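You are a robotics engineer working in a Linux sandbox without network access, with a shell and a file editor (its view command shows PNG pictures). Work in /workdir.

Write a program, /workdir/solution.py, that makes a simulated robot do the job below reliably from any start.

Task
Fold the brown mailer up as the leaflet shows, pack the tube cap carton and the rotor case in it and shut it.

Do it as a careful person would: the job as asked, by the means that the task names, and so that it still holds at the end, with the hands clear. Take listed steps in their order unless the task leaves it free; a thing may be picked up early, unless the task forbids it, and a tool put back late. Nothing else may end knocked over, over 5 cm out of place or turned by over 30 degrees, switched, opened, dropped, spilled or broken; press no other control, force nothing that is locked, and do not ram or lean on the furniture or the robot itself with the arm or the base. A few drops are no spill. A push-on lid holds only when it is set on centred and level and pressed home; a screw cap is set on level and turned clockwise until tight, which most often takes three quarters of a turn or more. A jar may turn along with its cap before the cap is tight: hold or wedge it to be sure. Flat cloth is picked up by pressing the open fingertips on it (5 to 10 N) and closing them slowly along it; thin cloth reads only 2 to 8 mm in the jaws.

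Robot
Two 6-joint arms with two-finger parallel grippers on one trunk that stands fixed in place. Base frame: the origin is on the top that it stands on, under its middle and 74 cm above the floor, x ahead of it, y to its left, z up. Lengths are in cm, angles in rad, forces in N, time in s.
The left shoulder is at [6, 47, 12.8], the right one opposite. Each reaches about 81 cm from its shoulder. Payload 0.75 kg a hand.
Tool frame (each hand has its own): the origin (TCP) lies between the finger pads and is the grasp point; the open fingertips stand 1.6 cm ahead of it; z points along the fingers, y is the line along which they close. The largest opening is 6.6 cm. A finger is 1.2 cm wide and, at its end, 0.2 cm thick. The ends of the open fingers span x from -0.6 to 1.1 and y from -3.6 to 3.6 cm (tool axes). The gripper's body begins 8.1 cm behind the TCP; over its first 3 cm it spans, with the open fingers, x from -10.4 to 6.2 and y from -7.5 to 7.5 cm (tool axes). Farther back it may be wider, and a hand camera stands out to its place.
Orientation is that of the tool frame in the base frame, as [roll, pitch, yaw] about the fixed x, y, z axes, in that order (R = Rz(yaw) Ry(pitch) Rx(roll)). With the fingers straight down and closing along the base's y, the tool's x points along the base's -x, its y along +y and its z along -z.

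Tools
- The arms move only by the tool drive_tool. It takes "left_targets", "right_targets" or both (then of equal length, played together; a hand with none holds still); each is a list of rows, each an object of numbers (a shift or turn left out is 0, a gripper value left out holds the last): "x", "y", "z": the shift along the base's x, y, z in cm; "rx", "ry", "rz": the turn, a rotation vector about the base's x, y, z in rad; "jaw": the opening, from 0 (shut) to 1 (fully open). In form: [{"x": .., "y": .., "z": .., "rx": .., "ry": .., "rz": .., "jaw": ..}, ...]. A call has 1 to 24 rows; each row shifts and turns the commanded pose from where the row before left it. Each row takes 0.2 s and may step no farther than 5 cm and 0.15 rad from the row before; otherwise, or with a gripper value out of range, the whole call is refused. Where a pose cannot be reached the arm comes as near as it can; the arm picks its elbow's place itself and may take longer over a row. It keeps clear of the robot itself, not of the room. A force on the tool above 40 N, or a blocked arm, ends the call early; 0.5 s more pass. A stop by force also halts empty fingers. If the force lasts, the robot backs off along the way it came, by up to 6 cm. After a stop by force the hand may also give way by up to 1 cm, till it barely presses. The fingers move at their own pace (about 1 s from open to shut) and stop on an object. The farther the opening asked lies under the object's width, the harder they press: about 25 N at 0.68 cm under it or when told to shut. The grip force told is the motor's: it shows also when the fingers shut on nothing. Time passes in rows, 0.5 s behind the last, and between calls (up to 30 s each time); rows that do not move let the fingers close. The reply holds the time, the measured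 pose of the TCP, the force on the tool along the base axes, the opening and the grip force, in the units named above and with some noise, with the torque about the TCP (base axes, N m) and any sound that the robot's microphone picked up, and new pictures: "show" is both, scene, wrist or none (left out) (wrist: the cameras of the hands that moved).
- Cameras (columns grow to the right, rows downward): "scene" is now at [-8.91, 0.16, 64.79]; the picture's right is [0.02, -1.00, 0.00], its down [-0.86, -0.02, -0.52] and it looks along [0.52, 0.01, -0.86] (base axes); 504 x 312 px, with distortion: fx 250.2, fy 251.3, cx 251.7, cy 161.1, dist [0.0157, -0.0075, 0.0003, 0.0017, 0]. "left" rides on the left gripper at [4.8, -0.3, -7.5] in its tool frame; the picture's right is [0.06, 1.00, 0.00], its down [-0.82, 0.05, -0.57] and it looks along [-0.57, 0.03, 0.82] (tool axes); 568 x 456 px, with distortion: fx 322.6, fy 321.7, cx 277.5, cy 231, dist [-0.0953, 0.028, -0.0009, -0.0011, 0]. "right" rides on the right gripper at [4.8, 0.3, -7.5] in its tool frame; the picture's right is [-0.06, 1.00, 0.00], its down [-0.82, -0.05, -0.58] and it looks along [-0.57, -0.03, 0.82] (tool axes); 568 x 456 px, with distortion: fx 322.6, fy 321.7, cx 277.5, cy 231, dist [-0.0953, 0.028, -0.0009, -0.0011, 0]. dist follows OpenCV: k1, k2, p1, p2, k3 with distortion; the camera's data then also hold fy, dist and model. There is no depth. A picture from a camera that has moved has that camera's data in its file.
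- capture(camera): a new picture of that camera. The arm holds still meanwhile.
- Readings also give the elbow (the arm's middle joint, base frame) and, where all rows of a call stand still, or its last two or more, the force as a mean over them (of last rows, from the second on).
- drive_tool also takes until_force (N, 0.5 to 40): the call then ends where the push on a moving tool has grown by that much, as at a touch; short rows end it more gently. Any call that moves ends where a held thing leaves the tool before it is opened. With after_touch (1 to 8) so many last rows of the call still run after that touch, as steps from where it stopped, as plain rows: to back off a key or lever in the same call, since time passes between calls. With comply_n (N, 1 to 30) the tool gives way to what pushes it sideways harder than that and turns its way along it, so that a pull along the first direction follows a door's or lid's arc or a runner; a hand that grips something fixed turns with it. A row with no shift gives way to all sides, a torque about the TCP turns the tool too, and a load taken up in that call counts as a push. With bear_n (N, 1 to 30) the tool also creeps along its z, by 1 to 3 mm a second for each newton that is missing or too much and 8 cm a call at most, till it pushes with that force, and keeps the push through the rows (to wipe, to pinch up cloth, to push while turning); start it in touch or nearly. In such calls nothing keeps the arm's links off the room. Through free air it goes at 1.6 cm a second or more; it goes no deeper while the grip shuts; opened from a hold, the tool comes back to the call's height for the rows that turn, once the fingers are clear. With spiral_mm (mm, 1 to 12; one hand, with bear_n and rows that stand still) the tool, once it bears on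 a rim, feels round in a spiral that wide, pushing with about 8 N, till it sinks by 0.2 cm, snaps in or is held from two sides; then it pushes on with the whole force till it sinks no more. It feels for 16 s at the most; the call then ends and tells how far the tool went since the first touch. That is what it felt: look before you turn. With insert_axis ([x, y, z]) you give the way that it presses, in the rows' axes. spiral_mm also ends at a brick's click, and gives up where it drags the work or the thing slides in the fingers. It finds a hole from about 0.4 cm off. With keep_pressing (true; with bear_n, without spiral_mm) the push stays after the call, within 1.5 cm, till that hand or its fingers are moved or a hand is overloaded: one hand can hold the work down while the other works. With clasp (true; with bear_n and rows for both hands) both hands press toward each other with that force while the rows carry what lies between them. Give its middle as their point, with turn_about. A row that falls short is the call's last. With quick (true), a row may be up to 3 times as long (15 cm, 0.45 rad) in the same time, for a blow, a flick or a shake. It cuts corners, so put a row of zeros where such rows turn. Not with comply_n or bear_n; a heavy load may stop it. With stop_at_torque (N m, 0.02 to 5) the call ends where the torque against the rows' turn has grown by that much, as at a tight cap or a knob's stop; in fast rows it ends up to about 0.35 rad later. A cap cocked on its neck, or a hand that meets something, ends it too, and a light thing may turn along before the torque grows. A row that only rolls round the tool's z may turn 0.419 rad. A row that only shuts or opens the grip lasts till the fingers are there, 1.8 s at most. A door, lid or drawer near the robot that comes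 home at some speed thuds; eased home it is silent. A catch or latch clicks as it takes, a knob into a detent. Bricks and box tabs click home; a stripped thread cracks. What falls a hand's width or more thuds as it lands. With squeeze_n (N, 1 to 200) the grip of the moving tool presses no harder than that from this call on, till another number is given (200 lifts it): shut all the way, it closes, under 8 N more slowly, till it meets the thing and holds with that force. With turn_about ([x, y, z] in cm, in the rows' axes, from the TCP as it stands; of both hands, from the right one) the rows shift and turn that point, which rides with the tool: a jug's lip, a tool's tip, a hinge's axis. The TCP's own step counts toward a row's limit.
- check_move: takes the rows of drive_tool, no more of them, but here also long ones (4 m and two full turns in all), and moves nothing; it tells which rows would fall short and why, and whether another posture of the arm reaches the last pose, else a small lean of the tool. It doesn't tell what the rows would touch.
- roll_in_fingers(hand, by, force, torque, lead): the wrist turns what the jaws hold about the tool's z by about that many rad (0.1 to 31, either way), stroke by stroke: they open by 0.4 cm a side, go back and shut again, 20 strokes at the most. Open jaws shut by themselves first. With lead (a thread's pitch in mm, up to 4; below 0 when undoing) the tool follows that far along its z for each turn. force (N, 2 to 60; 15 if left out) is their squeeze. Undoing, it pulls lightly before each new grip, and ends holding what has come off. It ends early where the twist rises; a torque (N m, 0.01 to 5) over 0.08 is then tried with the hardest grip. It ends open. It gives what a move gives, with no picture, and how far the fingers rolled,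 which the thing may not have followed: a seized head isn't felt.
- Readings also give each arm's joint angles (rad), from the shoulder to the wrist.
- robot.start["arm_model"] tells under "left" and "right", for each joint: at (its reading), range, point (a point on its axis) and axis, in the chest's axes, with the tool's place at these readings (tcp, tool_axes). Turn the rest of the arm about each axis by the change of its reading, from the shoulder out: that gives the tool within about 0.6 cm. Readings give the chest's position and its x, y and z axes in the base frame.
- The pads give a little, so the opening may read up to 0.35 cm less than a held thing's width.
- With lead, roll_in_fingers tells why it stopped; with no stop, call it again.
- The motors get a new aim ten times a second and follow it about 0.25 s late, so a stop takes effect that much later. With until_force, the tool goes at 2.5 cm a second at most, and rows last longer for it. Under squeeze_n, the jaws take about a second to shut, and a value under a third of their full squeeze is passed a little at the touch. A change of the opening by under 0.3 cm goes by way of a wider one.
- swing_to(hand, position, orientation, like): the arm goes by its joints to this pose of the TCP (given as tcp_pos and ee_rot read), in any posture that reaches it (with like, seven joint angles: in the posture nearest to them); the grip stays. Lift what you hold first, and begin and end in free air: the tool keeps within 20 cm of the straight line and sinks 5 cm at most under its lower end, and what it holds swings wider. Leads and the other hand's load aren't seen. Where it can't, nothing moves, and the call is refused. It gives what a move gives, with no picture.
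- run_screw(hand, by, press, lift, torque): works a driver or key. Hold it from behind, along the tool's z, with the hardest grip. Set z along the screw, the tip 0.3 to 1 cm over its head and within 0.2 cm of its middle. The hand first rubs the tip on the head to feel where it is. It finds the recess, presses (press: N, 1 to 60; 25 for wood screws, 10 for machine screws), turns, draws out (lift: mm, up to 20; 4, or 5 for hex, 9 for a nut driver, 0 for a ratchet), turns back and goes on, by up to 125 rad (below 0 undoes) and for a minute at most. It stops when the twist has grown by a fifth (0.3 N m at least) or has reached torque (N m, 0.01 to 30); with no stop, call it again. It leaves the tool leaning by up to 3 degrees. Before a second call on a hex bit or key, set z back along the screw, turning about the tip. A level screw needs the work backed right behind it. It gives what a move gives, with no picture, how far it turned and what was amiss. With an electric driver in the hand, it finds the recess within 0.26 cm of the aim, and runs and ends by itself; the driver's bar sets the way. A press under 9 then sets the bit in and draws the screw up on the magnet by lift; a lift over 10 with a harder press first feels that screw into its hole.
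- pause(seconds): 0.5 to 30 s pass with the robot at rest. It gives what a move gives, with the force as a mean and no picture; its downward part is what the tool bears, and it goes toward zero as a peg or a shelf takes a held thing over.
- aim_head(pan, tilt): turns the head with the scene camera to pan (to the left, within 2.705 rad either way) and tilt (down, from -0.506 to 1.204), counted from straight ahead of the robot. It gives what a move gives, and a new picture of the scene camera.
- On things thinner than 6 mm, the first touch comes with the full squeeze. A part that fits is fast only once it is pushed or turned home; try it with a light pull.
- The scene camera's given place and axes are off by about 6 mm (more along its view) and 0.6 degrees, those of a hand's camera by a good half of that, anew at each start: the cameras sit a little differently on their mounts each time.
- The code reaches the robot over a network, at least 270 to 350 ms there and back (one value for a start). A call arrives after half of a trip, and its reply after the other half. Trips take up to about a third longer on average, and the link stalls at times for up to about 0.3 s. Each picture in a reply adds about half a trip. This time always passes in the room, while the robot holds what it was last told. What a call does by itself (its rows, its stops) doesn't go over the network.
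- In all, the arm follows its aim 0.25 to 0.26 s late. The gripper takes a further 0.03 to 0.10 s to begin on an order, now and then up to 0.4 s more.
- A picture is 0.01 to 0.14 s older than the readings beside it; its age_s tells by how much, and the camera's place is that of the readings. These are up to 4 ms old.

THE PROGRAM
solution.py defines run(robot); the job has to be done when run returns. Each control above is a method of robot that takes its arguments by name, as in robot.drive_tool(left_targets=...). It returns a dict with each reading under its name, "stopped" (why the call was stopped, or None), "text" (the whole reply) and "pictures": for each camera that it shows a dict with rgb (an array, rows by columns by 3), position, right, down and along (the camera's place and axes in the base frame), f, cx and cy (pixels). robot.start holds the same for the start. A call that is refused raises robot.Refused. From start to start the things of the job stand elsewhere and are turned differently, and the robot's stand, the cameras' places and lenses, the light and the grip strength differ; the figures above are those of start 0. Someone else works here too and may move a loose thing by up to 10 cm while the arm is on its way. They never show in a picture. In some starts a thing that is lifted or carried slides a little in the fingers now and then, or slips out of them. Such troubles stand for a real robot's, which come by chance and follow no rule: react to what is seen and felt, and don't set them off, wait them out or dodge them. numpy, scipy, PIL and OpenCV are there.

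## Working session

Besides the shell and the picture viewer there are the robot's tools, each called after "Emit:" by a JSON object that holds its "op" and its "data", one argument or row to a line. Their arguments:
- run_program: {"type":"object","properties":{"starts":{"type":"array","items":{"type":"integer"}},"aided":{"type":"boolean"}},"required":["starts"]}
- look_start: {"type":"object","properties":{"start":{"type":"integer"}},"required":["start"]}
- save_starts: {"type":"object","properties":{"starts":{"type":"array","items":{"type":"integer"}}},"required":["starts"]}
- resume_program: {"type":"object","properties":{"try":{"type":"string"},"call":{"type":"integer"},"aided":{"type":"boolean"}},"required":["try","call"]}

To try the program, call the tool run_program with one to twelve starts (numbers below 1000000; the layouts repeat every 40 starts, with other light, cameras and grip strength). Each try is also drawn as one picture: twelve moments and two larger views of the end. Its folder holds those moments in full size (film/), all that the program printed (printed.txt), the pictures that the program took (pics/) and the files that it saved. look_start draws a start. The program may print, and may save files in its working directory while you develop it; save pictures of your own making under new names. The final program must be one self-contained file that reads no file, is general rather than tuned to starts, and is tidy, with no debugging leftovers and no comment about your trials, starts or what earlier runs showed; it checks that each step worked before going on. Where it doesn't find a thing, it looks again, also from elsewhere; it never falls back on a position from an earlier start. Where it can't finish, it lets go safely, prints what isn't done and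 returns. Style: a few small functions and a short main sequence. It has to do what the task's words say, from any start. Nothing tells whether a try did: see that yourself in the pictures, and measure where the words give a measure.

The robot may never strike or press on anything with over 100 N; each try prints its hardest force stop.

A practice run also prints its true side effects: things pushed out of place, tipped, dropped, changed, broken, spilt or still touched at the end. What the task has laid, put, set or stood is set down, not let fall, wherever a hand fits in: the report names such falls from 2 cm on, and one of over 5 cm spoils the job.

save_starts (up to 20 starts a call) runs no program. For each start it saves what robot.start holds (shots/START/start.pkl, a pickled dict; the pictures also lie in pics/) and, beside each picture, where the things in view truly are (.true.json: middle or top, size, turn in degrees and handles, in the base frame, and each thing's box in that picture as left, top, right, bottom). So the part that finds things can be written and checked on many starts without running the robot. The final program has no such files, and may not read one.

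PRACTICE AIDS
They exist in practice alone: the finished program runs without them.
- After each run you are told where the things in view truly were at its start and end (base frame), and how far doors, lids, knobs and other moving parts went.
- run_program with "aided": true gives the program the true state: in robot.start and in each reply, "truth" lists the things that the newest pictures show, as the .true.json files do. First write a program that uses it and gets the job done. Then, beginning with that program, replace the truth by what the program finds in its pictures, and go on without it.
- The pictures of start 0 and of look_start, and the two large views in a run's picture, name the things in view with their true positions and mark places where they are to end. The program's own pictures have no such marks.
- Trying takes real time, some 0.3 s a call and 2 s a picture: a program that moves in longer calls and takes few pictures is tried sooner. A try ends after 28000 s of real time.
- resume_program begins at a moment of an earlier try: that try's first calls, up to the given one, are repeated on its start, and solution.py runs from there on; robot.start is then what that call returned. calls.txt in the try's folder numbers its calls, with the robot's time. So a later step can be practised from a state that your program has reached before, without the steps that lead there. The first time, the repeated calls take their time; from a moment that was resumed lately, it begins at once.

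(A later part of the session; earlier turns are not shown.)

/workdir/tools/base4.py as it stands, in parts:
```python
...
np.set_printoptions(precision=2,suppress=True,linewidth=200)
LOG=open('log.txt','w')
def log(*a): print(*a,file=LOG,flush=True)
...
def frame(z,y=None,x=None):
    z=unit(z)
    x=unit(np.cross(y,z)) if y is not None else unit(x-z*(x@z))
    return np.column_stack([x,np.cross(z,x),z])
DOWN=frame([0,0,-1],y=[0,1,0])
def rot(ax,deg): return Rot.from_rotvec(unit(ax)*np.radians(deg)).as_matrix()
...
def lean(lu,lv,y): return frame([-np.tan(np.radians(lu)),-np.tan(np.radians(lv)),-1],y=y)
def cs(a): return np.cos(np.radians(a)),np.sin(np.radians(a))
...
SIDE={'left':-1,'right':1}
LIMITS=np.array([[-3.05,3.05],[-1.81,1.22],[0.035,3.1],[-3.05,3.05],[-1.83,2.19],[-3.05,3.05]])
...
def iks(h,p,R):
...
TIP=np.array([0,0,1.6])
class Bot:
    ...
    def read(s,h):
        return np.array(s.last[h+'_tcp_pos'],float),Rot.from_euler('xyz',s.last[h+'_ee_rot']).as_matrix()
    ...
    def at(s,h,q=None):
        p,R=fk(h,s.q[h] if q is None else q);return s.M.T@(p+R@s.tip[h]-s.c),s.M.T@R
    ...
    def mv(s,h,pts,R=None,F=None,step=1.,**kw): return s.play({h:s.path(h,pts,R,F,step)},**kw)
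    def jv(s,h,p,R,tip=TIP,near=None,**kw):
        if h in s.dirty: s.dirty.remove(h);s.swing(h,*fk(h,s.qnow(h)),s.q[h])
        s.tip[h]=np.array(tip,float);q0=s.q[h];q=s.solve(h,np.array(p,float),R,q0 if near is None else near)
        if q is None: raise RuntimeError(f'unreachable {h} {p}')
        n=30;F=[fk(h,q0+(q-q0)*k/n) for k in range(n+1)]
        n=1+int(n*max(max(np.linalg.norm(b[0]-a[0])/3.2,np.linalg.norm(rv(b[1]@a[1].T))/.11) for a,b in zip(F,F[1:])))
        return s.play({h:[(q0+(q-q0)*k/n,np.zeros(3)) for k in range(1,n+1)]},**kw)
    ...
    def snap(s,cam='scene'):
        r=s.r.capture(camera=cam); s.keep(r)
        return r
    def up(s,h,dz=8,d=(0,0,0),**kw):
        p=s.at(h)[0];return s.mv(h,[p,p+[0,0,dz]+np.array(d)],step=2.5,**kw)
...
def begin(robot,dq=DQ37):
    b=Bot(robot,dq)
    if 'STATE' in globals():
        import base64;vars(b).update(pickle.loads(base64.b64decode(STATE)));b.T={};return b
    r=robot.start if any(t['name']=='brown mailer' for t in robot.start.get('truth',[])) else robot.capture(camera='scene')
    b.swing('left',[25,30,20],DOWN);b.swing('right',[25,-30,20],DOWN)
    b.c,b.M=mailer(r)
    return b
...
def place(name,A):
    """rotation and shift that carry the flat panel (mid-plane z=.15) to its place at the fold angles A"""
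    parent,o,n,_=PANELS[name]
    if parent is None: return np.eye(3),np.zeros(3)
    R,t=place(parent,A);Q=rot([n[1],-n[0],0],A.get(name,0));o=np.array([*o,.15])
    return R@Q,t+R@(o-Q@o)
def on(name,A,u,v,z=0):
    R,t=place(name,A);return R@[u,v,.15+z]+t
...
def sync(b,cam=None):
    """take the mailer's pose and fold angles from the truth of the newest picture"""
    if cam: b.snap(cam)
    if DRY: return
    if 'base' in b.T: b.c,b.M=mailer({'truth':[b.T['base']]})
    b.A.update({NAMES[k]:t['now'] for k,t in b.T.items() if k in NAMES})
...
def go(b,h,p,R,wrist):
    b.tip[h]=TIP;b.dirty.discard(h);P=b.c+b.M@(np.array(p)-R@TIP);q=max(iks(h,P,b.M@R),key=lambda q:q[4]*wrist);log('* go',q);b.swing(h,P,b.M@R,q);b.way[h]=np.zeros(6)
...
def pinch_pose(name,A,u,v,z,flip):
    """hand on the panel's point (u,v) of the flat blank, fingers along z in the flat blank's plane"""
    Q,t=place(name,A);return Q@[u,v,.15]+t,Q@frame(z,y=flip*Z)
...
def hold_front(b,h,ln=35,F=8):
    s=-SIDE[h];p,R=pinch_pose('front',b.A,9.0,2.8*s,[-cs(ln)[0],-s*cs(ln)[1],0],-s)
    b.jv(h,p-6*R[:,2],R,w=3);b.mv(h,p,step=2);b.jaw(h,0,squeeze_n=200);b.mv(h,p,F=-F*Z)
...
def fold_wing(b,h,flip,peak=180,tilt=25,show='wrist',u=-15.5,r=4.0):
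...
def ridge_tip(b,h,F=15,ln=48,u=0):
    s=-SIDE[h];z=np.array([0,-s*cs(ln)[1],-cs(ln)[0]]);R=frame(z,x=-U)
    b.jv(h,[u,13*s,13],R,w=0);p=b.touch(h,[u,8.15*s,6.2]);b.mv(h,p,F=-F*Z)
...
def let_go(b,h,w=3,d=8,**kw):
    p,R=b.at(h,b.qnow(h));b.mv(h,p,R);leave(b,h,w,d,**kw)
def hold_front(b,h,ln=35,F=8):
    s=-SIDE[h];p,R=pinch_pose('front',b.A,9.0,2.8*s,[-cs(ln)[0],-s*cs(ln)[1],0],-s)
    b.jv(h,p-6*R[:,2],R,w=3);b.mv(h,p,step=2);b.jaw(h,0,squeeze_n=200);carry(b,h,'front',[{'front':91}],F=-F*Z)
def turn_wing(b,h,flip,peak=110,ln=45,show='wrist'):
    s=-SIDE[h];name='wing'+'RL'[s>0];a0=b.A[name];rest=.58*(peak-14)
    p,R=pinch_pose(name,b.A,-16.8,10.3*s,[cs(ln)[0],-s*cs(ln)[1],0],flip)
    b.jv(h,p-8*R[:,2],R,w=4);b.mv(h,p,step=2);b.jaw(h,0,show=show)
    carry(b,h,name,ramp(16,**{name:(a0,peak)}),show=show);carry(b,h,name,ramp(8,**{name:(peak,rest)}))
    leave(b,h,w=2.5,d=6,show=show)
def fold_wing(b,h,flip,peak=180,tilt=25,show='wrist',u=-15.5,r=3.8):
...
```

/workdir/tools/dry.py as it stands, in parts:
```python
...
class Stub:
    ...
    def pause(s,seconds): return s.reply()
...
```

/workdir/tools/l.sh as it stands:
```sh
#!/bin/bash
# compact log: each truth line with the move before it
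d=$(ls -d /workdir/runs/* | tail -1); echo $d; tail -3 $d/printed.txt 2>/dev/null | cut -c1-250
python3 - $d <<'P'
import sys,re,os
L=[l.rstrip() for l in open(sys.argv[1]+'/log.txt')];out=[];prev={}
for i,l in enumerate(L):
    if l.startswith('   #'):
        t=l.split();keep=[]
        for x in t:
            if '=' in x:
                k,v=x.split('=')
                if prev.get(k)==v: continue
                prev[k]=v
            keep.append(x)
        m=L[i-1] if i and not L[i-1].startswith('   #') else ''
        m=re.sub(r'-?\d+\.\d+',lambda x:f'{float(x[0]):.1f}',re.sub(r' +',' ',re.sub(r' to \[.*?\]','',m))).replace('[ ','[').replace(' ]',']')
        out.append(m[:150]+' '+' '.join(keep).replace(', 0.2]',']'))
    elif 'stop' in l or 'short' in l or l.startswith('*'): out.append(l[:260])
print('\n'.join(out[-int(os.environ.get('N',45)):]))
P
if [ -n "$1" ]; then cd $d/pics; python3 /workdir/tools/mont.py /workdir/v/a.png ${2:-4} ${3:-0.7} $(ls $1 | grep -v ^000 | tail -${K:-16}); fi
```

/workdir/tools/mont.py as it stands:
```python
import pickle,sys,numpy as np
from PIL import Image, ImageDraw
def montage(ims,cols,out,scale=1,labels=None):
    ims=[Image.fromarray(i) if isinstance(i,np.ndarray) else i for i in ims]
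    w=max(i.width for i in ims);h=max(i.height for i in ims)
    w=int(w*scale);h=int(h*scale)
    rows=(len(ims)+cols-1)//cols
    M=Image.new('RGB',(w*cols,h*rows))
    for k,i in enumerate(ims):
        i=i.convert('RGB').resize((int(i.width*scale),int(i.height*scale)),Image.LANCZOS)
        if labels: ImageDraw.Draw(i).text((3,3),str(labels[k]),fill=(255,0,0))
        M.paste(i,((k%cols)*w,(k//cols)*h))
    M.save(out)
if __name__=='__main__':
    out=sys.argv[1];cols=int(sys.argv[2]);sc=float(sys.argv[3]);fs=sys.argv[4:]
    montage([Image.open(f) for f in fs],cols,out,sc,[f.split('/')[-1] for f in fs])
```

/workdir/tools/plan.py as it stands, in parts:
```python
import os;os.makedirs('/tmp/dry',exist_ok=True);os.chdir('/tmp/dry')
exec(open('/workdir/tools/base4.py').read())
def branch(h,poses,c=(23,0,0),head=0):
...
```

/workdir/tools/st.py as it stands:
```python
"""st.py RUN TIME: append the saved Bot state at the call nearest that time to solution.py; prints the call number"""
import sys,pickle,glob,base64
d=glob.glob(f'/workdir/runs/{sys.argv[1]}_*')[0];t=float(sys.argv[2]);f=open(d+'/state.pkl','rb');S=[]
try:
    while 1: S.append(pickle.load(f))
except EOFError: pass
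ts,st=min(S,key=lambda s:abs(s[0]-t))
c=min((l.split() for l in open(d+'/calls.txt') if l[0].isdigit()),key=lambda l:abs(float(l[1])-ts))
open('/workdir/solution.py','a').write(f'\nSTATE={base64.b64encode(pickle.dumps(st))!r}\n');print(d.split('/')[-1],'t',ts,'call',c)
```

Emit:
{"op": "resume_program", "data": {
  "try": "055_start37",
  "call": 282,
  "aided": true
}}

```text
start 37: the program ran to its end; ended at 760 s after 15 calls; force stops 0; side effects: mailer front is still touched; mailer left dust is still touched; picture: runs/057_start37/film.png
truly, at the start (base frame, cm): brown mailer middle [22.7, 2.4, 0.2], turned 95.0 degrees; tube cap carton middle [18.8, 30.3, 0.9], turned 23.0 degrees; brown mailer inside top [22.3, 2.3, 0.3], turned 95.0 degrees; rotor case middle [18.2, -29.6, 0.9], turned 30.0 degrees; brown mailer left wall top middle [24.0, -12.2, 0.2], turned to -0.0 degrees (shut 90.0, open 0.0); brown mailer left outer wall middle [23.7, -8.9, 0.2], turned to -0.0 degrees (shut 90.0, open 0.0); brown mailer left inner wall middle [24.3, -15.3, 0.2], turned to -0.0 degrees (shut 90.0, open 0.0); brown mailer left front ear middle [31.6, -7.1, 0.2], turned to -0.0 degrees (shut 90.0, open 0.0); brown mailer left back ear middle [15.7, -8.6, 0.2], turned to 0.0 degrees (shut 90.0, open 0.0); brown mailer front wall middle [30.7, 3.1, 0.2], turned to 0.0 degrees (shut 90.0, open 0.0); brown mailer right front ear middle [29.7, 13.3, 0.2], turned to -0.0 degrees (shut 90.0, open 0.0); brown mailer back wall middle [14.6, 1.6, 0.2], turned to -0.0 degrees (shut 90.0, open 0.0); brown mailer right outer wall middle [21.7, 13.6, 0.2], turned to -0.0 degrees (shut 90.0, open 0.0); brown mailer right wall top middle [21.4, 16.9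, 0.2], turned to -0.0 degrees (shut 90.0, open 0.0); brown mailer right inner wall middle [21.1, 20.1, 0.2], turned to -0.0 degrees (shut 90.0, open 0.0); brown mailer left lid wing middle [7.6, -8.4, 0.2], turned to 0.0 degrees (shut 90.0, open 0.0)
truly, at the end (base frame, cm): brown mailer middle [24.2, 3.1, 0.2], turned 96.0 degrees; tube cap carton middle [18.8, 30.3, 0.9], turned 23.0 degrees; rotor case middle [18.2, -29.6, 0.9], turned 30.0 degrees; brown mailer left lid wing middle [17.1, -7.0, 10.4], turned to 5.0 degrees (shut 90.0, open 0.0); brown mailer front wall middle [29.3, 3.6, 3.1], turned to 90.7 degrees (shut 90.0, open 0.0); brown mailer right front ear middle [26.3, 11.3, 2.9], turned to 89.4 degrees (shut 90.0, open 0.0); brown mailer right wall top middle [23.4, 11.1, 6.1], turned to 88.1 degrees (shut 90.0, open 0.0); brown mailer right inner wall middle [23.5, 10.7, 3.2], turned to 91.2 degrees (shut 90.0, open 0.0); brown mailer right outer wall middle [23.4, 11.4, 3.1], turned to 89.5 degrees (shut 90.0, open 0.0); brown mailer right back ear middle [20.3, 10.7, 3.1], turned to 89.4 degrees (shut 90.0, open 0.0); brown mailer left back ear middle [21.9, -5.2, 3.1], turned to 89.4 degrees (shut 90.0, open 0.0); brown mailer back wall middle [18.8, 2.5, 3.1], turned to 85.3 degrees (shut 90.0, open 0.0); brown mailer left wall top middle [25.0, -4.9, 6.1], turned to 86.4 degrees (shut 90.0, open 0.0); brown mailer lid middle [16.0, 2.3, 10.3], turned to -27.1 degrees (shut 90.0, open 0.0); brown mailer left front ear middle [27.9, -4.6, 2.9], turned to 89.4 degrees (shut 90.0, open 0.0); brown mailer tuck flap middle [14.8, 2.1, 16.7], turned to 65.3 degrees (shut 90.0, open 0.0)
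truly, parts that move: brown mailer left wall top turns from 90 (shut) to 0 (open) degrees: -0 at the start, -0 to 86.9 on the way, 86.4 at the end; brown mailer left outer wall turns from 90 (shut) to 0 (open) degrees: -0 at the start, -0 to 89.5 on the way, 89.5 at the end; brown mailer left inner wall turns from 90 (shut) to 0 (open) degrees: -0 at the start, -0 to 92.9 on the way, 92.9 at the end; brown mailer left front ear turns from 90 (shut) to 0 (open) degrees: -0 at the start, -0 to 89.4 on the way, 89.4 at the end; brown mailer left back ear turns from 90 (shut) to 0 (open) degrees: 0 at the start, 0 to 89.4 on the way, 89.4 at the end; brown mailer front wall turns from 90 (shut) to 0 (open) degrees: 0 at the start, 0 to 90.7 on the way, 90.7 at the end; brown mailer right front ear turns from 90 (shut) to 0 (open) degrees: -0 at the start, -0 to 89.4 on the way, 89.4 at the end; brown mailer back wall turns from 90 (shut) to 0 (open) degrees: -0 at the start, -0 to 85.5 on the way, 85.3 at the end
```

```bash
cd /workdir; tools/l.sh '*' 4 0.6; tail -5 runs/057_start37/log.txt | cut -c1-400
```

```text
/workdir/runs/057_start37
* go [ 0.78 -0.24  1.87 -0.    1.51  0.83]
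* go [0.8 -0.2 1.9 -0. 1.5 0.8] #77 [24.5, 2.9] y94 t0 fearR=89 innerR=92 outerR=90 topR=87 lid=-26 bearL=89 fearL=89 innerL=91 wingL=98 outerL=90 topL=89 flap=65
757 r err [-0.0 0.1 0.0] push [0.8 2. 2.3] F 3 w 0.2 #78 [24.2, 3.1] y95 t0 back=86 front=91 bearR=89 topR=86 lid=-28 topL=88
759 r to [-6.18 -6.14 12.44] err [-2.21 -4.18 -1.32] push [0. 0. 0.] F 3 w 0.19 right hand out of reach, approached as far as the arm can: row 3 (row 3: the arm can't take that pose from this posture; short by 0.2 cm and 0.052 rad)
759 r err [-2.2 -4.2 -1.3] push [0. 0. 0.] F 3 w 0.2 right hand out of reach, approached as far as the arm can: row 3 (row 3: the arm can't take that  #79 [24.2, 3.1] y96 t0 back=85 wingR=5 lid=-27
755 r to [ -8.63 -10.3   10.95] err [-0.15  0.05 -0.02] push [ 1.5  2.  -0.5] F 5 w 4.0 
757 r to [ -8.63 -10.3   10.95] err [-0.04  0.09  0.01] push [0.8 2.  2.3] F 3 w 0.19 
   #78 [24.2, 3.1, 0.2] y95 t0  back=86 front=91 bearR=89 fearR=89 topR=86 lid=-28 bearL=89 fearL=89 innerL=91 outerL=90 topL=88 flap=65
759 r to [-6.18 -6.14 12.44] err [-2.21 -4.18 -1.32] push [0. 0. 0.] F 3 w 0.19 right hand out of reach, approached as far as the arm can: row 3 (row 3: the arm can't take that pose from this posture; short by 0.2 cm and 0.052 rad)
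   #79 [24.2, 3.1, 0.2] y96 t0  back=85 front=91 bearR=89 fearR=89 wingR=5 topR=86 lid=-27 bearL=89 fearL=89 innerL=91 outerL=90 topL=88 flap=65Traceback (most recent call last):
  File "/workdir/tools/mont.py", line 16, in <module>
    montage([Image.open(f) for f in fs],cols,out,sc,[f.split('/')[-1] for f in fs])
             ~~~~~~~~~~^^^
    raise UnidentifiedImageError(msg)
PIL.UnidentifiedImageError: cannot identify image file '353_left.json'
```

```bash
cd /workdir; cat tools/dry.py; cat > /tmp/q.py <<'E'
import sys; sys.argv[0]='dry'
exec(open('/workdir/tools/base4.py').read().replace("open('log.txt','w')","open('/tmp/log.txt','w')"))
c=np.array([24.2,3.1,0]);M=rot(Z,5)
A=dict(back=86,lid=-27,flap=65)
def score(h,P):
    out=[]
    for br in (1,-1):
        Q=[]
        for p,R in P:
            s=[q for q in iks(h,c+M@(p-R@TIP),M@R) if q[4]*br>0]
            if not s: break
            Q.append(s[0])
        else:
            Q=np.array(Q);out.append((br,round(abs(Q[:,4]).min(),2),round(min((Q-LIMITS[:,0]).min(),(LIMITS[:,1]-Q).min()),2),round(abs(np.diff(Q,axis=0)).max(),2)))
    return out
for ln in (0,15,30,45,60,75):
  for flip in (1,-1):
    P=[pinch_pose('wingR',{**A,'wingR':a},-16.8,-10.3,[cs(ln)[0],cs(ln)[1],0],flip) for a in range(0,111,10)]
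    print(ln,flip,[tuple(map(float,x)) for x in score('right',P)])
E
python3 /tmp/q.py
```

```text
"""kinematic dry run of solution.py: python3 tools/dry.py [snap.pkl]; reports reach + clearances (uses b.A fold angles)"""
import sys,pickle,numpy as np,os
from scipy.spatial.transform import Rotation as Rot
from scipy.spatial import cKDTree
src=open('/workdir/solution.py').read();os.makedirs('/tmp/dry',exist_ok=True)
start=pickle.load(open(sys.argv[1] if len(sys.argv)>1 else '/workdir/shots/37/start.pkl','rb'));start=start[0] if isinstance(start,tuple) else start
if 'truth' not in start:
    import json;start['truth']=json.load(open('/workdir/shots/37/pics/000_scene.true.json'))['things']
os.chdir('/tmp/dry');G={};exec(src,G)
class Stub:
    class Refused(Exception): pass
    def __init__(s): s.start=start;s.pose={};s.q={};s.w={'left':6.6,'right':6.6};s.t=0
    def reply(s):
        r=dict(start);r.update(t=s.t,stopped=None,text='',pictures={})
        for h,(p,R) in s.pose.items():
            r[h+'_contact_force']=[0,0,0];r[h+'_tcp_pos']=p;r[h+'_ee_rot']=Rot.from_matrix(R).as_euler('xyz');r[h+'_joint angles']=np.insert(s.q[h],2,0);r[h+'_grip_width']=max(s.w[h],.25) if s.w[h]>0 else (5.5 if s.sq<100 else .25)
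        return r
    sq=200
    def swing_to(s,hand,position,orientation,like):
        s.pose[hand]=(np.array(position),Rot.from_euler('xyz',orientation).as_matrix());s.q[hand]=G['ik'](hand,*s.pose[hand],np.delete(like,2));return s.reply()
    def drive_tool(s,left_targets=None,right_targets=None,squeeze_n=None,**kw):
        s.sq=squeeze_n or s.sq
        for h,rows in (('left',left_targets),('right',right_targets)):
            for r in rows or []:
                p,R=s.pose[h];s.pose[h]=(p+[r['x'],r['y'],r['z']],Rot.from_rotvec([r['rx'],r['ry'],r['rz']]).as_matrix()@R)
                q=G['ik'](h,*s.pose[h],s.q[h]);s.q[h]=s.q[h] if q is None else q
                if 'jaw' in r: s.w[h]=r['jaw']*6.6
        s.t+=.2*len(left_targets or right_targets)+.8;return s.reply()
    def capture(s,camera): return s.reply()
    def pause(s,seconds): return s.reply()
Bot=G['Bot'];play=Bot.play;out=[]
def pts(b,h,q,w):
    p,R=G['fk'](h,q);return [((x@R.T+p)-b.c)@b.M for x in G['hand_points'](w)]
def play2(b,paths,**kw):
    w0=dict(b.w);q0=dict(b.q);A0=dict(getattr(b,'Aprev',b.A));r=play(b,paths,**kw);A1=b.A;b.Aprev=dict(A1)
    for h,P in paths.items():
        m={};o=G['OTHER'][h];ot=cKDTree(np.vstack(pts(b,o,b.q[o],b.w[o])))
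        for i,(q,F) in enumerate(P):
            k=(i+1)/len(P);A={n:A0.get(n,0)+(A1.get(n,0)-A0.get(n,0))*k for n in A1}
            f,body=pts(b,h,q,w0[h]+(b.w[h]-w0[h])*k);W=np.vstack([f,body])@b.M.T+b.c
            c={'table':body[:,2].min(),'hand':ot.query(np.vstack([f,body]))[0].min()-.5,'post':np.hypot(W[:,0],W[:,1]).min()-4.5,'q5x10':abs(q[4])*3,'lim':10*min((q-G['LIMITS'][:,0]).min(),(G['LIMITS'][:,1]-q).min())}
            for n in G['PANELS']:
                if G['on'](n,A,*G['PANELS'][n][3].mean(0))[2]>.5:
                    c['B:'+n]=G['panel_dist'](n,A,body).min();c['f:'+n]=G['panel_dist'](n,A,f).min()+.7
            for n,x in c.items(): m[n]=min(m.get(n,99),x)
        bad={n:round(float(x-(.7 if n[:2]=='f:' else 0)),1) for n,x in m.items() if x<1}
        f=sys._getframe(1)
        while f.f_back and f.f_code.co_name in ('mv','jv','jaw','up','touch','turn','play2'): f=f.f_back
        if bad or '-v' in sys.argv: print(f'{b.last["t"]:.0f} {f.f_code.co_name}:{f.f_lineno} {h[0]}',b.at(h)[0].round(1),str(bad).replace("'",''))
    return r
Bot.play=play2
stub=Stub()
if "STATE" in G:
    import base64;S=pickle.loads(base64.b64decode(G["STATE"]));stub.pose=dict(S["cmd"]);stub.q=dict(S["q"]);stub.w=dict(S["w"]);stub.start=stub.reply()
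try: G["run"](stub)
except Exception as e:
    import traceback;print(' < '.join(f'{f.name}:{f.lineno}' for f in traceback.extract_tb(e.__traceback__)[::-1]),repr(e)[:300])
0 1 [(-1.0, 1.18, 0.48, 0.19)]
0 -1 [(1.0, 1.18, 0.94, 0.19)]
15 1 [(-1.0, 0.85, 0.19, 0.27)]
15 -1 [(1.0, 0.85, 0.79, 0.27)]
30 1 [(1.0, 0.49, 0.03, 5.81)]
30 -1 [(1.0, 0.49, 0.58, 0.48)]
45 1 [(1.0, 0.1, 0.35, 4.23)]
45 -1 [(1.0, 0.1, 0.35, 2.06)]
60 1 [(1.0, 0.39, 0.12, 0.75)]
60 -1 [(1.0, 0.39, 0.04, 5.72)]
75 1 []
75 -1 []
```

```bash
cd /workdir; cat >> tools/base4.py <<'E'
def tuck_pose(h,A,l,f,ln,r=3.0,side=8,flip=1,wmax=5.0):
    """front fingertip on the flap's outside, the other as near to the lid as it may come"""
    s=-SIDE[h];A={**A,'lid':l,'flap':f};R=lean(ln,side*s,flip*U);y=R[:,1]*flip
    p=on('flap',A,-20.98-r,s*1.0,-.15);Q,t=place('lid',A);n=-Q[:,2];o=on('lid',A,-18,0,-.15)
    w=((p-o)@n-.1)/(y@n);w=min(max(w,2.5),wmax)
    return p-y*w/2,R,w
def tuck(b,h,W,show='wrist',first=True,flip=1):
    if first: p,R,w=tuck_pose(h,b.A,*W[0],flip=flip);b.jv(h,p-6*R[:,2],R,w=w);b.mv(h,p-1*R[:,2],step=2)
    for seg in zip(W,W[1:]):
        P=[tuck_pose(h,b.A,*x,flip=flip) for x in np.linspace(*seg,8)[1:]];b.A.update(lid=seg[1][0],flap=seg[1][1]);log('* w',[round(float(x[2]),1) for x in P])
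        b.mv(h,[x[0] for x in P],[x[1] for x in P],w=[x[2] for x in P],step=2,show=show)
E
cat tools/base4.py - > solution.py <<'E'
def run(robot):
    b=begin(robot)
    b.A.update(flap=65,wingL=98,lid=-25)
    let_go(b,'right');b.jv('right',[3,-28,18],DOWN)
    go(b,'left',[3,24,20],DOWN,1);sync(b,'scene')
    hold_front(b,'left')
    turn_wing(b,'right',-1,ln=27,peak=85)
    go(b,'right',[-8,-22,16],frame([0,1,-.4],y=U),-1);b.A['wingR']=41
    fold_wing(b,'right',-1,peak=170)
    go(b,'right',[0,-22,24],DOWN,1)
    let_go(b,'left');b.jv('left',[3,28,18],DOWN,show='scene');sync(b)
    ridge_tip(b,'left')
    b.jv('right',[-3,-5,27],DOWN,show='wrist');sync(b)
    tuck(b,'right',[(b.A['lid'],b.A['flap'],-5),(0,72,0),(25,80,0),(40,95,8),(50,110,18),(62,110,28),(72,104,30)])
E
python3 tools/st.py 055 724; python3 tools/dry.py
```

```text
055_start37 t 723.5 call ['282', '723.5', 's', 'drive_tool']
1 let_go:504 r [ 5.5 -2.9  3.4] {f:front: -0.1}
18 hold_front:507 l [5.6 2.8 4. ] {f:front: -0.1}
19 carry:295 l [5.1 2.8 4. ] {f:front: -0.1}
28 turn_wing:511 r [ -8.5 -10.3  11. ] {f:wingR: -0.1}
32 carry:295 r [-5.9 -7.5 12.5] {f:flap: -0.1, f:wingR: -0.1}
35 carry:295 r [-6.8 -9.5 12. ] {f:flap: -0.0, f:wingR: -0.1}
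50 fold_wing:522 r [-6.6 -5.4 10.6] {f:lid: -0.0, f:wingR: -0.1}
53 fold_wing:522 r [-7.6 -3.5 10. ] {f:lid: -0.1, f:wingR: -0.1}
55 fold_wing:523 r [-6.7 -7.1 10.6] {f:lid: -0.1, f:wingR: -0.1}
57 fold_wing:524 r [ -8.8 -13.4  12.8] {f:wingR: 0.1}
58 let_go:504 l [4.8 3.2 4.1] {f:front: -0.1}
73 ridge_tip:488 l [-0.   8.1  6.2] {f:outerL: -0.1, f:topL: -0.1, f:innerL: 0.3}
74 ridge_tip:488 l [-0.   8.4  5.7] {f:outerL: -0.1, f:topL: -0.1, f:innerL: 0.3}
81 tuck:540 r [-11.2  -1.8  22.9] {post: 0.5, lim: 0.9}
82 tuck:540 r [-10.7  -1.1  18. ] {post: 0.6, lim: 0.9}
85 tuck:543 r [-5.4 -1.  17.2] {f:flap: -0.1}
87 tuck:543 r [-1. -1. 15.] {f:lid: 0.1, f:flap: -0.1}
90 tuck:543 r [ 0.6 -1.  12.6] {f:lid: 0.1, f:flap: -0.1}
92 tuck:543 r [ 1.1 -1.1 10.9] {f:lid: 0.0, f:flap: -0.1}
94 tuck:543 r [ 1.9 -1.1  9.4] {f:lid: 0.0, f:flap: -0.0}
97 tuck:543 r [ 2.4 -1.1  7.9] {f:lid: 0.0, f:flap: -0.0}
```

```bash
cd /workdir; sed -i "s/ln=27,peak=85/ln=27,peak=50/; s/b.A\['wingR'\]=41/b.A['wingR']=20/" solution.py; python3 tools/dry.py | head -8
```

```text
1 let_go:504 r [ 5.5 -2.9  3.4] {f:front: -0.1}
18 hold_front:507 l [5.6 2.8 4. ] {f:front: -0.1}
19 carry:295 l [5.1 2.8 4. ] {f:front: -0.1}
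28 turn_wing:511 r [ -8.5 -10.3  11. ] {f:wingR: -0.1}
32 carry:295 r [-6.5 -9.2 12.2] {f:wingR: -0.1}
35 carry:295 r [ -7.6 -10.1  11.5] {f:wingR: -0.1}
50 fold_wing:522 r [-6.6 -5.4 10.6] {f:lid: -0.1, f:wingR: -0.1}
53 fold_wing:522 r [-7.6 -3.5 10. ] {f:lid: -0.1, B:wingR: 1.0, f:wingR: -0.1}
```

Emit:
{"op": "resume_program", "data": {
  "try": "055_start37",
  "call": 282,
  "aided": true
}}

```text
start 37: the program ran to its end; ended at 838 s after 43 calls; force stops 0; side effects: mailer lid is still touched; mailer flap is still touched; picture: runs/058_start37/film.png
truly, at the start (base frame, cm): brown mailer middle [22.7, 2.4, 0.2], turned 95.0 degrees; tube cap carton middle [18.8, 30.3, 0.9], turned 23.0 degrees; brown mailer inside top [22.3, 2.3, 0.3], turned 95.0 degrees; rotor case middle [18.2, -29.6, 0.9], turned 30.0 degrees; brown mailer left wall top middle [24.0, -12.2, 0.2], turned to -0.0 degrees (shut 90.0, open 0.0); brown mailer left outer wall middle [23.7, -8.9, 0.2], turned to -0.0 degrees (shut 90.0, open 0.0); brown mailer left inner wall middle [24.3, -15.3, 0.2], turned to -0.0 degrees (shut 90.0, open 0.0); brown mailer left front ear middle [31.6, -7.1, 0.2], turned to -0.0 degrees (shut 90.0, open 0.0); brown mailer left back ear middle [15.7, -8.6, 0.2], turned to 0.0 degrees (shut 90.0, open 0.0); brown mailer front wall middle [30.7, 3.1, 0.2], turned to 0.0 degrees (shut 90.0, open 0.0); brown mailer right front ear middle [29.7, 13.3, 0.2], turned to -0.0 degrees (shut 90.0, open 0.0); brown mailer back wall middle [14.6, 1.6, 0.2], turned to -0.0 degrees (shut 90.0, open 0.0); brown mailer right outer wall middle [21.7, 13.6, 0.2], turned to -0.0 degrees (shut 90.0, open 0.0); brown mailer right wall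 top middle [21.4, 16.9, 0.2], turned to -0.0 degrees (shut 90.0, open 0.0); brown mailer right inner wall middle [21.1, 20.1, 0.2], turned to -0.0 degrees (shut 90.0, open 0.0); brown mailer left lid wing middle [7.6, -8.4, 0.2], turned to 0.0 degrees (shut 90.0, open 0.0)
truly, at the end (base frame, cm): brown mailer middle [24.0, 3.4, 0.2], turned 93.0 degrees; tube cap carton middle [18.8, 30.3, 0.9], turned 23.0 degrees; rotor case middle [18.2, -29.6, 0.9], turned 30.0 degrees; brown mailer right wall top middle [23.5, 11.4, 6.1], turned to 88.0 degrees (shut 90.0, open 0.0); brown mailer tuck flap middle [28.2, 3.7, 8.6], turned to 104.3 degrees (shut 90.0, open 0.0); brown mailer right lid wing middle [23.9, 10.4, 6.8], turned to 97.6 degrees (shut 90.0, open 0.0); brown mailer right outer wall middle [23.5, 11.7, 3.1], turned to 90.1 degrees (shut 90.0, open 0.0); brown mailer lid middle [23.2, 3.4, 8.6], turned to 58.1 degrees (shut 90.0, open 0.0); brown mailer right back ear middle [20.7, 11.3, 2.9], turned to 89.6 degrees (shut 90.0, open 0.0); brown mailer front wall middle [29.1, 3.7, 3.1], turned to 89.8 degrees (shut 90.0, open 0.0); brown mailer left wall top middle [24.4, -4.6, 6.1], turned to 86.3 degrees (shut 90.0, open 0.0); brown mailer left front ear middle [27.3, -4.4, 3.0], turned to 89.4 degrees (shut 90.0, open 0.0); brown mailer left inner wall middle [24.4, -4.2, 3.2], turned to 93.0 degrees (shut 90.0, open 0.0); brown mailer left outer wall middle [24.4, -4.9, 3.1], turned to 89.5 degrees (shut 90.0, open 0.0); brown mailer back wall middle [18.9, 3.1, 3.1], turned to 91.3 degrees (shut 90.0, open 0.0); mailer leaflet middle [-18.2, 0.9, 13.3], turned 87.0 degrees
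truly, parts that move: brown mailer left wall top turns from 90 (shut) to 0 (open) degrees: -0 at the start, -0 to 86.9 on the way, 86.3 at the end; brown mailer left outer wall turns from 90 (shut) to 0 (open) degrees: -0 at the start, -0 to 89.5 on the way, 89.5 at the end; brown mailer left inner wall turns from 90 (shut) to 0 (open) degrees: -0 at the start, -0 to 93 on the way, 93 at the end; brown mailer left front ear turns from 90 (shut) to 0 (open) degrees: -0 at the start, -0 to 89.5 on the way, 89.4 at the end; brown mailer left back ear turns from 90 (shut) to 0 (open) degrees: 0 at the start, 0 to 89.4 on the way, 89.4 at the end; brown mailer front wall turns from 90 (shut) to 0 (open) degrees: 0 at the start, 0 to 90.8 on the way, 89.8 at the end; brown mailer right front ear turns from 90 (shut) to 0 (open) degrees: -0 at the start, -0 to 90 on the way, 89.4 at the end; brown mailer back wall turns from 90 (shut) to 0 (open) degrees: -0 at the start, -0 to 91.3 on the way, 91.3 at the end
```

```bash
cd /workdir; tools/l.sh '*.png' 4 0.6
```

```text
/workdir/runs/058_start37
* go [ 0.78 -0.24  1.87 -0.    1.51  0.83]
* go [0.8 -0.2 1.9 -0. 1.5 0.8] #77 [24.5, 2.9] y94 t0 fearR=89 innerR=92 outerR=90 topR=87 lid=-26 bearL=89 fearL=89 innerL=91 wingL=98 outerL=90 topL=89 flap=65
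756 r err [-0.1 0.1 -0.0] push [0.1 -1.1 1.9] F 4 w 0.2 #78 [24.2, 3.1] y95 t0 back=85 front=90 bearR=89 topR=86 lid=-27 topL=88
761 r err [-0.3 0.0 -0.1] push [0.7 0.5 -0.9] F 7 w 0.2 #79 [24.1, 3.1] y95 t0 wingR=49
767 r err [-0.1 0.1 -0.1] push [-0.2 -1.1 3.6] F 4 w 2.5 #80 [24.0, 3.1] y95 t0 innerR=93 wingR=20
* go [ 0.5  -0.48  2.7  -1.64 -1.01 -2.12]
783 r err [0. -0.1 -0.1] push [-0.5 0.3 0.5] F 6 w 3.7 #81 [23.9, 3.3] y94 t0 front=91 wingR=115 lid=-22
786 r err [0.2 -0.2 -0.1] push [-0.6 3.8 -0.9] F 8 w 0.8 #82 [23.9, 3.4] y93 t0 back=88 wingR=172 lid=-23
790 r err [-0.1 0.1 -0.1] push [-5.9 -13. 3.6] F 6 w 4.7 #83 [23.9, 3.4] y93 t0 wingR=92
* go [ 0.95 -0.05  1.54  0.    1.65  0.88]
804 l err [0.1 -0.1 0.1] push [-0.3 -0.2 1.5] F 3 w 3.0 #84 [23.9, 3.4] y93 t0 lid=-27
815 r err [-0.1 0.2 0.] push [0.7 0.6 4.] F 12 w 4.7 #85 [23.9, 3.4, 0.3] y93 t1
* w [3.1, 3.1, 3.1, 3.1, 3.0, 3.0, 3.1]
823 r err [-0.1 0.1 0.1] push [0.5 0.6 1.1] F 8 w 3.1 #86 [23.9, 3.4, 0.3] y93 t1 back=89 wingR=91 lid=-3 flap=77
* w [3.1, 3.1, 3.2, 3.2, 3.3, 3.4, 3.5]
826 r err [-0.0 0.2 0.3] push [0.2 -0.3 -1.2] F 3 w 3.5 #87 [23.9, 3.4] y93 t1 back=90 lid=21 flap=81
* w [3.5, 3.6, 3.6, 3.7, 3.7, 3.7, 3.8]
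830 r err [-0.0 0.1 0.3] push [-0.2 -0.1 -2.9] F 4 w 3.8 #88 [24.0, 3.4] y93 t0 lid=35 flap=96
* w [3.8, 3.8, 3.7, 3.7, 3.7, 3.7, 3.6]
832 r err [0.3 0.0 0.5] push [-2.1 -0.2 -5.1] F 8 w 3.6 #89 [24.0, 3.4] y93 t0 back=91 lid=43 bearL=90 flap=107
* w [3.6, 3.7, 3.7, 3.7, 3.7, 3.7, 3.7]
835 r err [0.3 -0.0 0.4] push [-2.9 -0.3 -3.7] F 10 w 3.7 #90 [24.0, 3.4] y93 t0 fearR=90 lid=55 flap=109
* w [3.8, 3.9, 3.9, 4.0, 4.1, 4.1, 4.2]
837 r err [0.3 0.0 1.2] push [-2.4 1.4 -7.7] F 15 w 4.3 #91 [24.0, 3.4] y93 t0 front=90 fearR=89 lid=58 flap=104
```

View /workdir/v/a.png

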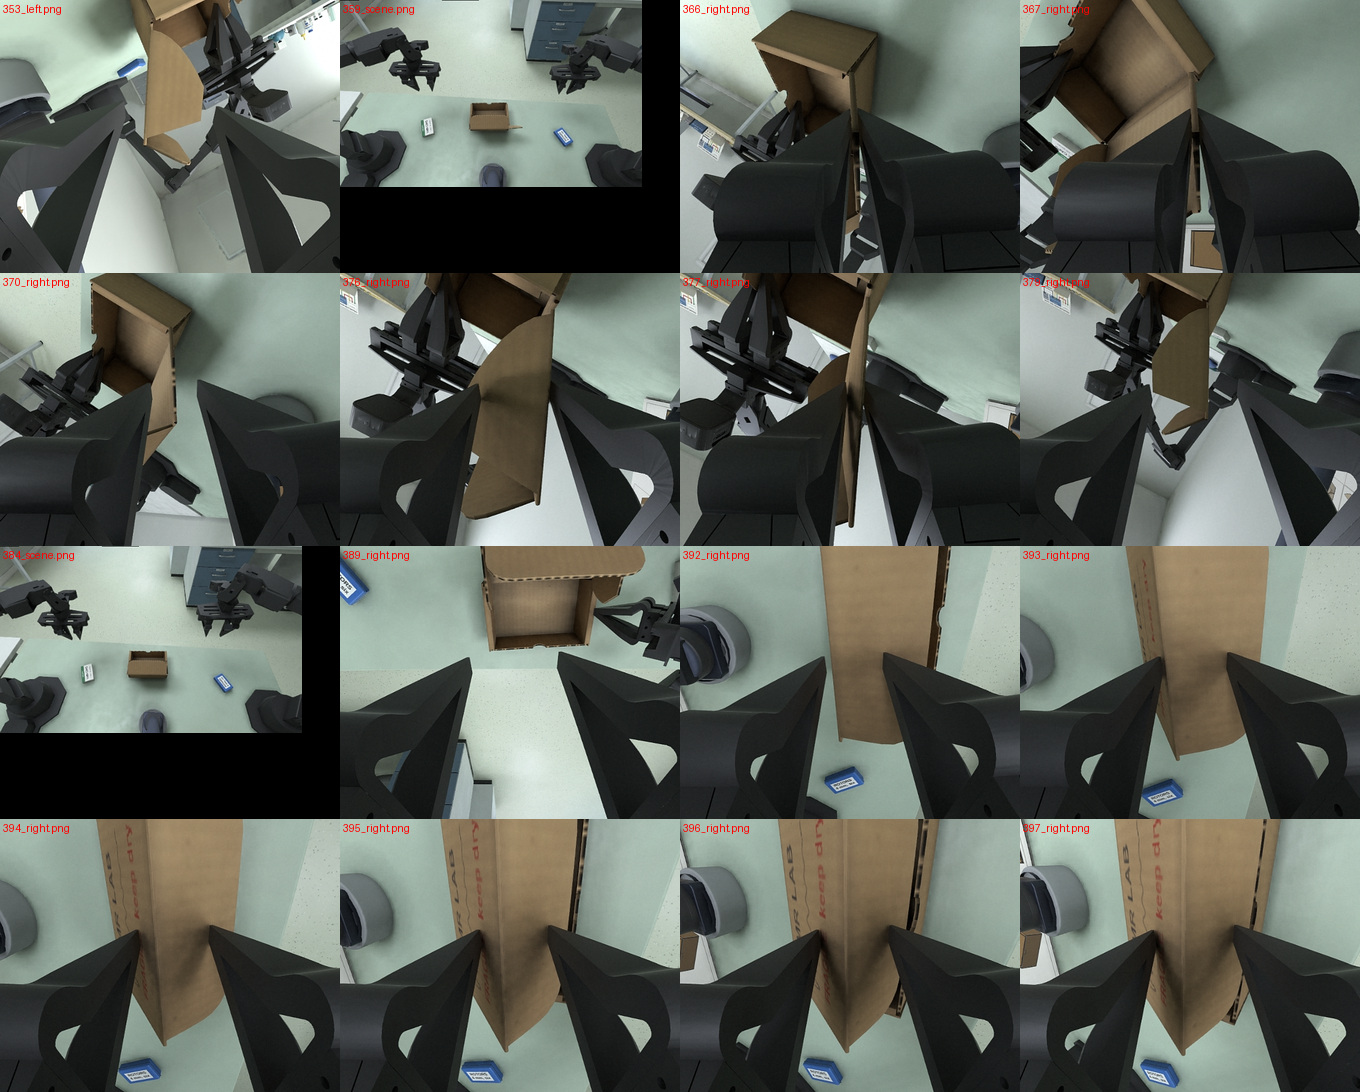

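View /workdir/runs/058_start37/film.png

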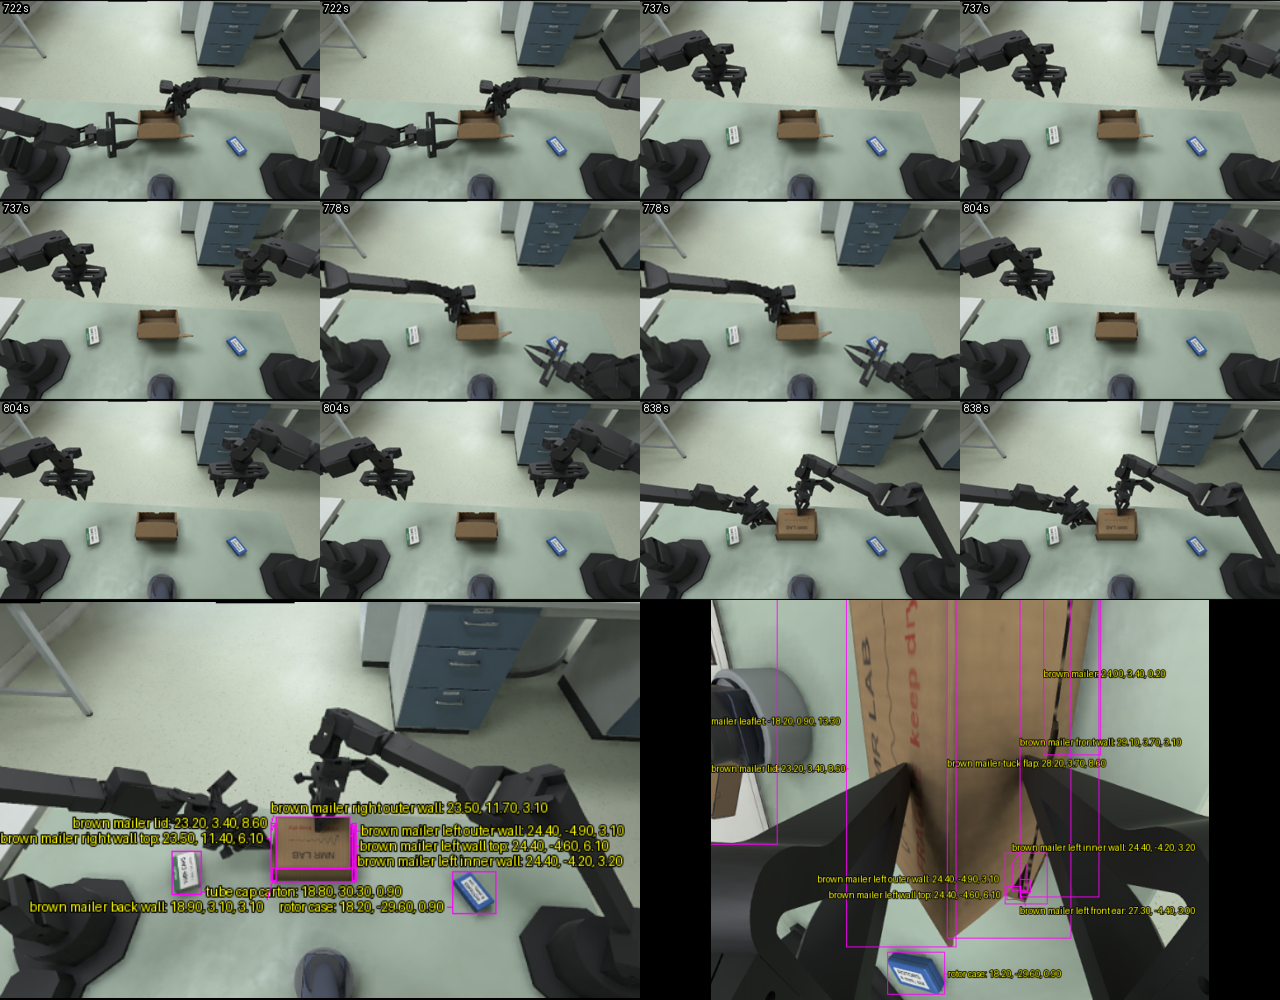

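```bash
cd /workdir
cat >> tools/base4.py <<'E'
def home(b,h,l0=70,ln0=30,show='wrist',at=-17.8):
    s=-SIDE[h];P=[]
    for l,ln,w in np.linspace((l0,ln0,b.w[h]),(92,8,5.6),9)[1:]:
        R=lean(ln,8*s,U);P.append((on('lid',{**b.A,'lid':l},at,s*1.0,-.15)+R[:,1]*w/2,R,w))
    for Q in (P[:4],P[4:]): b.mv(h,[x[0] for x in Q],[x[1] for x in Q],w=[b.w[h]]+[x[2] for x in Q],F=-4*Z,step=2,show=show)
E
cat tools/base4.py - > solution.py <<'E'
def run(robot):
    b=begin(robot)
    tuck(b,'right',[(62,110,28),(72,113,30)],first=False)
    home(b,'right',72)
    b.mv('right',b.at('right')[0],F=-10*Z,show='wrist')
    b.up('right',6,show='wrist');b.up('left',6,d=[0,6,0],show='scene')
    robot.pause(seconds=5);b.snap()
E
python3 tools/st.py 058 835; python3 tools/dry.py
```

```text
058_start37 t 834.8 call ['324', '834.8', 's', 'drive_tool']
2 tuck:543 r [ 2.3 -1.1  7.4] {f:lid: 0.0, f:flap: -0.1}
4 home:548 r [ 3.6 -0.9  6.5] {f:front: -0.1, f:lid: -0.1}
6 home:548 r [ 4.2 -0.9  5.7] {f:lid: -0.1}
7 run:553 r [ 4.2 -0.9  5.7] {f:lid: -0.1}
10 run:554 r [ 4.2 -0.9 11.7] {f:lid: -0.1}
12 run:554 l [-0.1 14.1 12.3] {f:outerL: 0.1, f:topL: -0.0, f:innerL: 0.3}
```

Emit:
{"op": "resume_program", "data": {
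  "try": "058_start37",
  "call": 324,
  "aided": true
}}

```text
start 37: the program ran to its end; ended at 856 s after 8 calls; force stops 0; side effects: none; picture: runs/059_start37/film.png
truly, at the start (base frame, cm): brown mailer middle [22.7, 2.4, 0.2], turned 95.0 degrees; tube cap carton middle [18.8, 30.3, 0.9], turned 23.0 degrees; brown mailer inside top [22.3, 2.3, 0.3], turned 95.0 degrees; rotor case middle [18.2, -29.6, 0.9], turned 30.0 degrees; brown mailer left wall top middle [24.0, -12.2, 0.2], turned to -0.0 degrees (shut 90.0, open 0.0); brown mailer left outer wall middle [23.7, -8.9, 0.2], turned to -0.0 degrees (shut 90.0, open 0.0); brown mailer left inner wall middle [24.3, -15.3, 0.2], turned to -0.0 degrees (shut 90.0, open 0.0); brown mailer left front ear middle [31.6, -7.1, 0.2], turned to -0.0 degrees (shut 90.0, open 0.0); brown mailer left back ear middle [15.7, -8.6, 0.2], turned to 0.0 degrees (shut 90.0, open 0.0); brown mailer front wall middle [30.7, 3.1, 0.2], turned to 0.0 degrees (shut 90.0, open 0.0); brown mailer right front ear middle [29.7, 13.3, 0.2], turned to -0.0 degrees (shut 90.0, open 0.0); brown mailer back wall middle [14.6, 1.6, 0.2], turned to -0.0 degrees (shut 90.0, open 0.0); brown mailer right outer wall middle [21.7, 13.6, 0.2], turned to -0.0 degrees (shut 90.0, open 0.0); brown mailer right wall top middle [21.4, 16.9, 0.2], turned to -0.0 degrees (shut 90.0, open 0.0); brown mailer right inner wall middle [21.1, 20.1, 0.2], turned to -0.0 degrees (shut 90.0, open 0.0); brown mailer left lid wing middle [7.6, -8.4, 0.2], turned to 0.0 degrees (shut 90.0, open 0.0)
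truly, at the end (base frame, cm): brown mailer middle [23.8, 3.3, 0.2], turned 93.0 degrees; tube cap carton middle [18.8, 30.3, 0.9], turned 23.0 degrees; rotor case middle [18.2, -29.6, 0.9], turned 30.0 degrees; brown mailer lid middle [23.8, 3.3, 5.8], turned to 91.3 degrees (shut 90.0, open 0.0); brown mailer right wall top middle [23.4, 11.3, 6.1], turned to 87.7 degrees (shut 90.0, open 0.0); brown mailer front wall middle [29.3, 3.7, 3.0], turned to 83.2 degrees (shut 90.0, open 0.0); brown mailer tuck flap middle [28.7, 3.6, 3.0], turned to 88.0 degrees (shut 90.0, open 0.0); brown mailer left wall top middle [24.3, -4.7, 6.1], turned to 86.3 degrees (shut 90.0, open 0.0); brown mailer right outer wall middle [23.4, 11.7, 3.1], turned to 89.5 degrees (shut 90.0, open 0.0); brown mailer left lid wing middle [24.1, -3.8, 3.7], turned to 91.4 degrees (shut 90.0, open 0.0); brown mailer right inner wall middle [23.4, 11.0, 3.2], turned to 91.6 degrees (shut 90.0, open 0.0); brown mailer left front ear middle [27.5, -4.5, 3.2], turned to 89.4 degrees (shut 90.0, open 0.0); brown mailer right lid wing middle [23.3, 10.2, 3.7], turned to 97.6 degrees (shut 90.0, open 0.0); brown mailer right back ear middle [20.6, 11.2, 2.9], turned to 89.5 degrees (shut 90.0, open 0.0); brown mailer left inner wall middle [24.3, -4.3, 3.2], turned to 93.0 degrees (shut 90.0, open 0.0); brown mailer left outer wall middle [24.3, -5.0, 3.1], turned to 89.5 degrees (shut 90.0, open 0.0)
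truly, parts that move: brown mailer left wall top turns from 90 (shut) to 0 (open) degrees: -0 at the start, -0 to 86.9 on the way, 86.3 at the end; brown mailer left outer wall turns from 90 (shut) to 0 (open) degrees: -0 at the start, -0 to 89.5 on the way, 89.5 at the end; brown mailer left inner wall turns from 90 (shut) to 0 (open) degrees: -0 at the start, -0 to 93 on the way, 93 at the end; brown mailer left front ear turns from 90 (shut) to 0 (open) degrees: -0 at the start, -0 to 89.5 on the way, 89.4 at the end; brown mailer left back ear turns from 90 (shut) to 0 (open) degrees: 0 at the start, 0 to 0 on the way, 0 at the end; brown mailer front wall turns from 90 (shut) to 0 (open) degrees: 0 at the start, 0 to 90.8 on the way, 83.2 at the end; brown mailer right front ear turns from 90 (shut) to 0 (open) degrees: -0 at the start, -0 to 90 on the way, 89.7 at the end; brown mailer back wall turns from 90 (shut) to 0 (open) degrees: -0 at the start, -0 to 91.3 on the way, 91.3 at the end
```

```bash
cd /workdir; tools/l.sh '*.png' 4 0.6; grep -i heard runs/059*/log.txt | cut -c1-300
```

```text
/workdir/runs/059_start37
* w [3.8, 3.8, 3.8, 3.9, 4.0, 4.0, 4.1]
837 r err [0.5 -0.2 0.2] push [-3.1 0.6 -4.9] F 3 w 4.1 #91 [23.7, 3.4] y94 t0 front=91 fearR=89 innerR=93 wingR=91 outerR=90 topR=86 lid=67 bearL=89 innerL=92 wingL=98 outerL=90 topL=88 flap=106
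840 r err [-0.1 -0.0 0.2] push [-0.7 -0.4 -3.9] F 13 w 4.9 #92 [23.9, 3.7] y94 t0 front=83 lid=77 bearL=90 flap=97
842 r err [-0.2 -0.1 -0.2] push [0.5 0.7 -1.7] F 11 w 5.6 #93 [23.9, 3.6] y93 t0 lid=91 bearL=89 flap=88
844 r err [-0.2 -0.2 -0.3] push [-1. -1.2 -9.2] F 13 w 5.6 #94 [23.9, 3.5] y93 t0
846 r err [-0.1 -0.1 -0.1] push [-0.5 -0.5 0.1] F 3 w 5.6 #95 [23.8, 3.4] y93 t0 back=91
849 l err [-0.0 0.1 -0.0] push [0. -3. -4.2] F 5 w 0.0 #96 [23.8, 3.3] y93 t0 bearL=90
 #97 [23.8, 3.3] y93 t0
```

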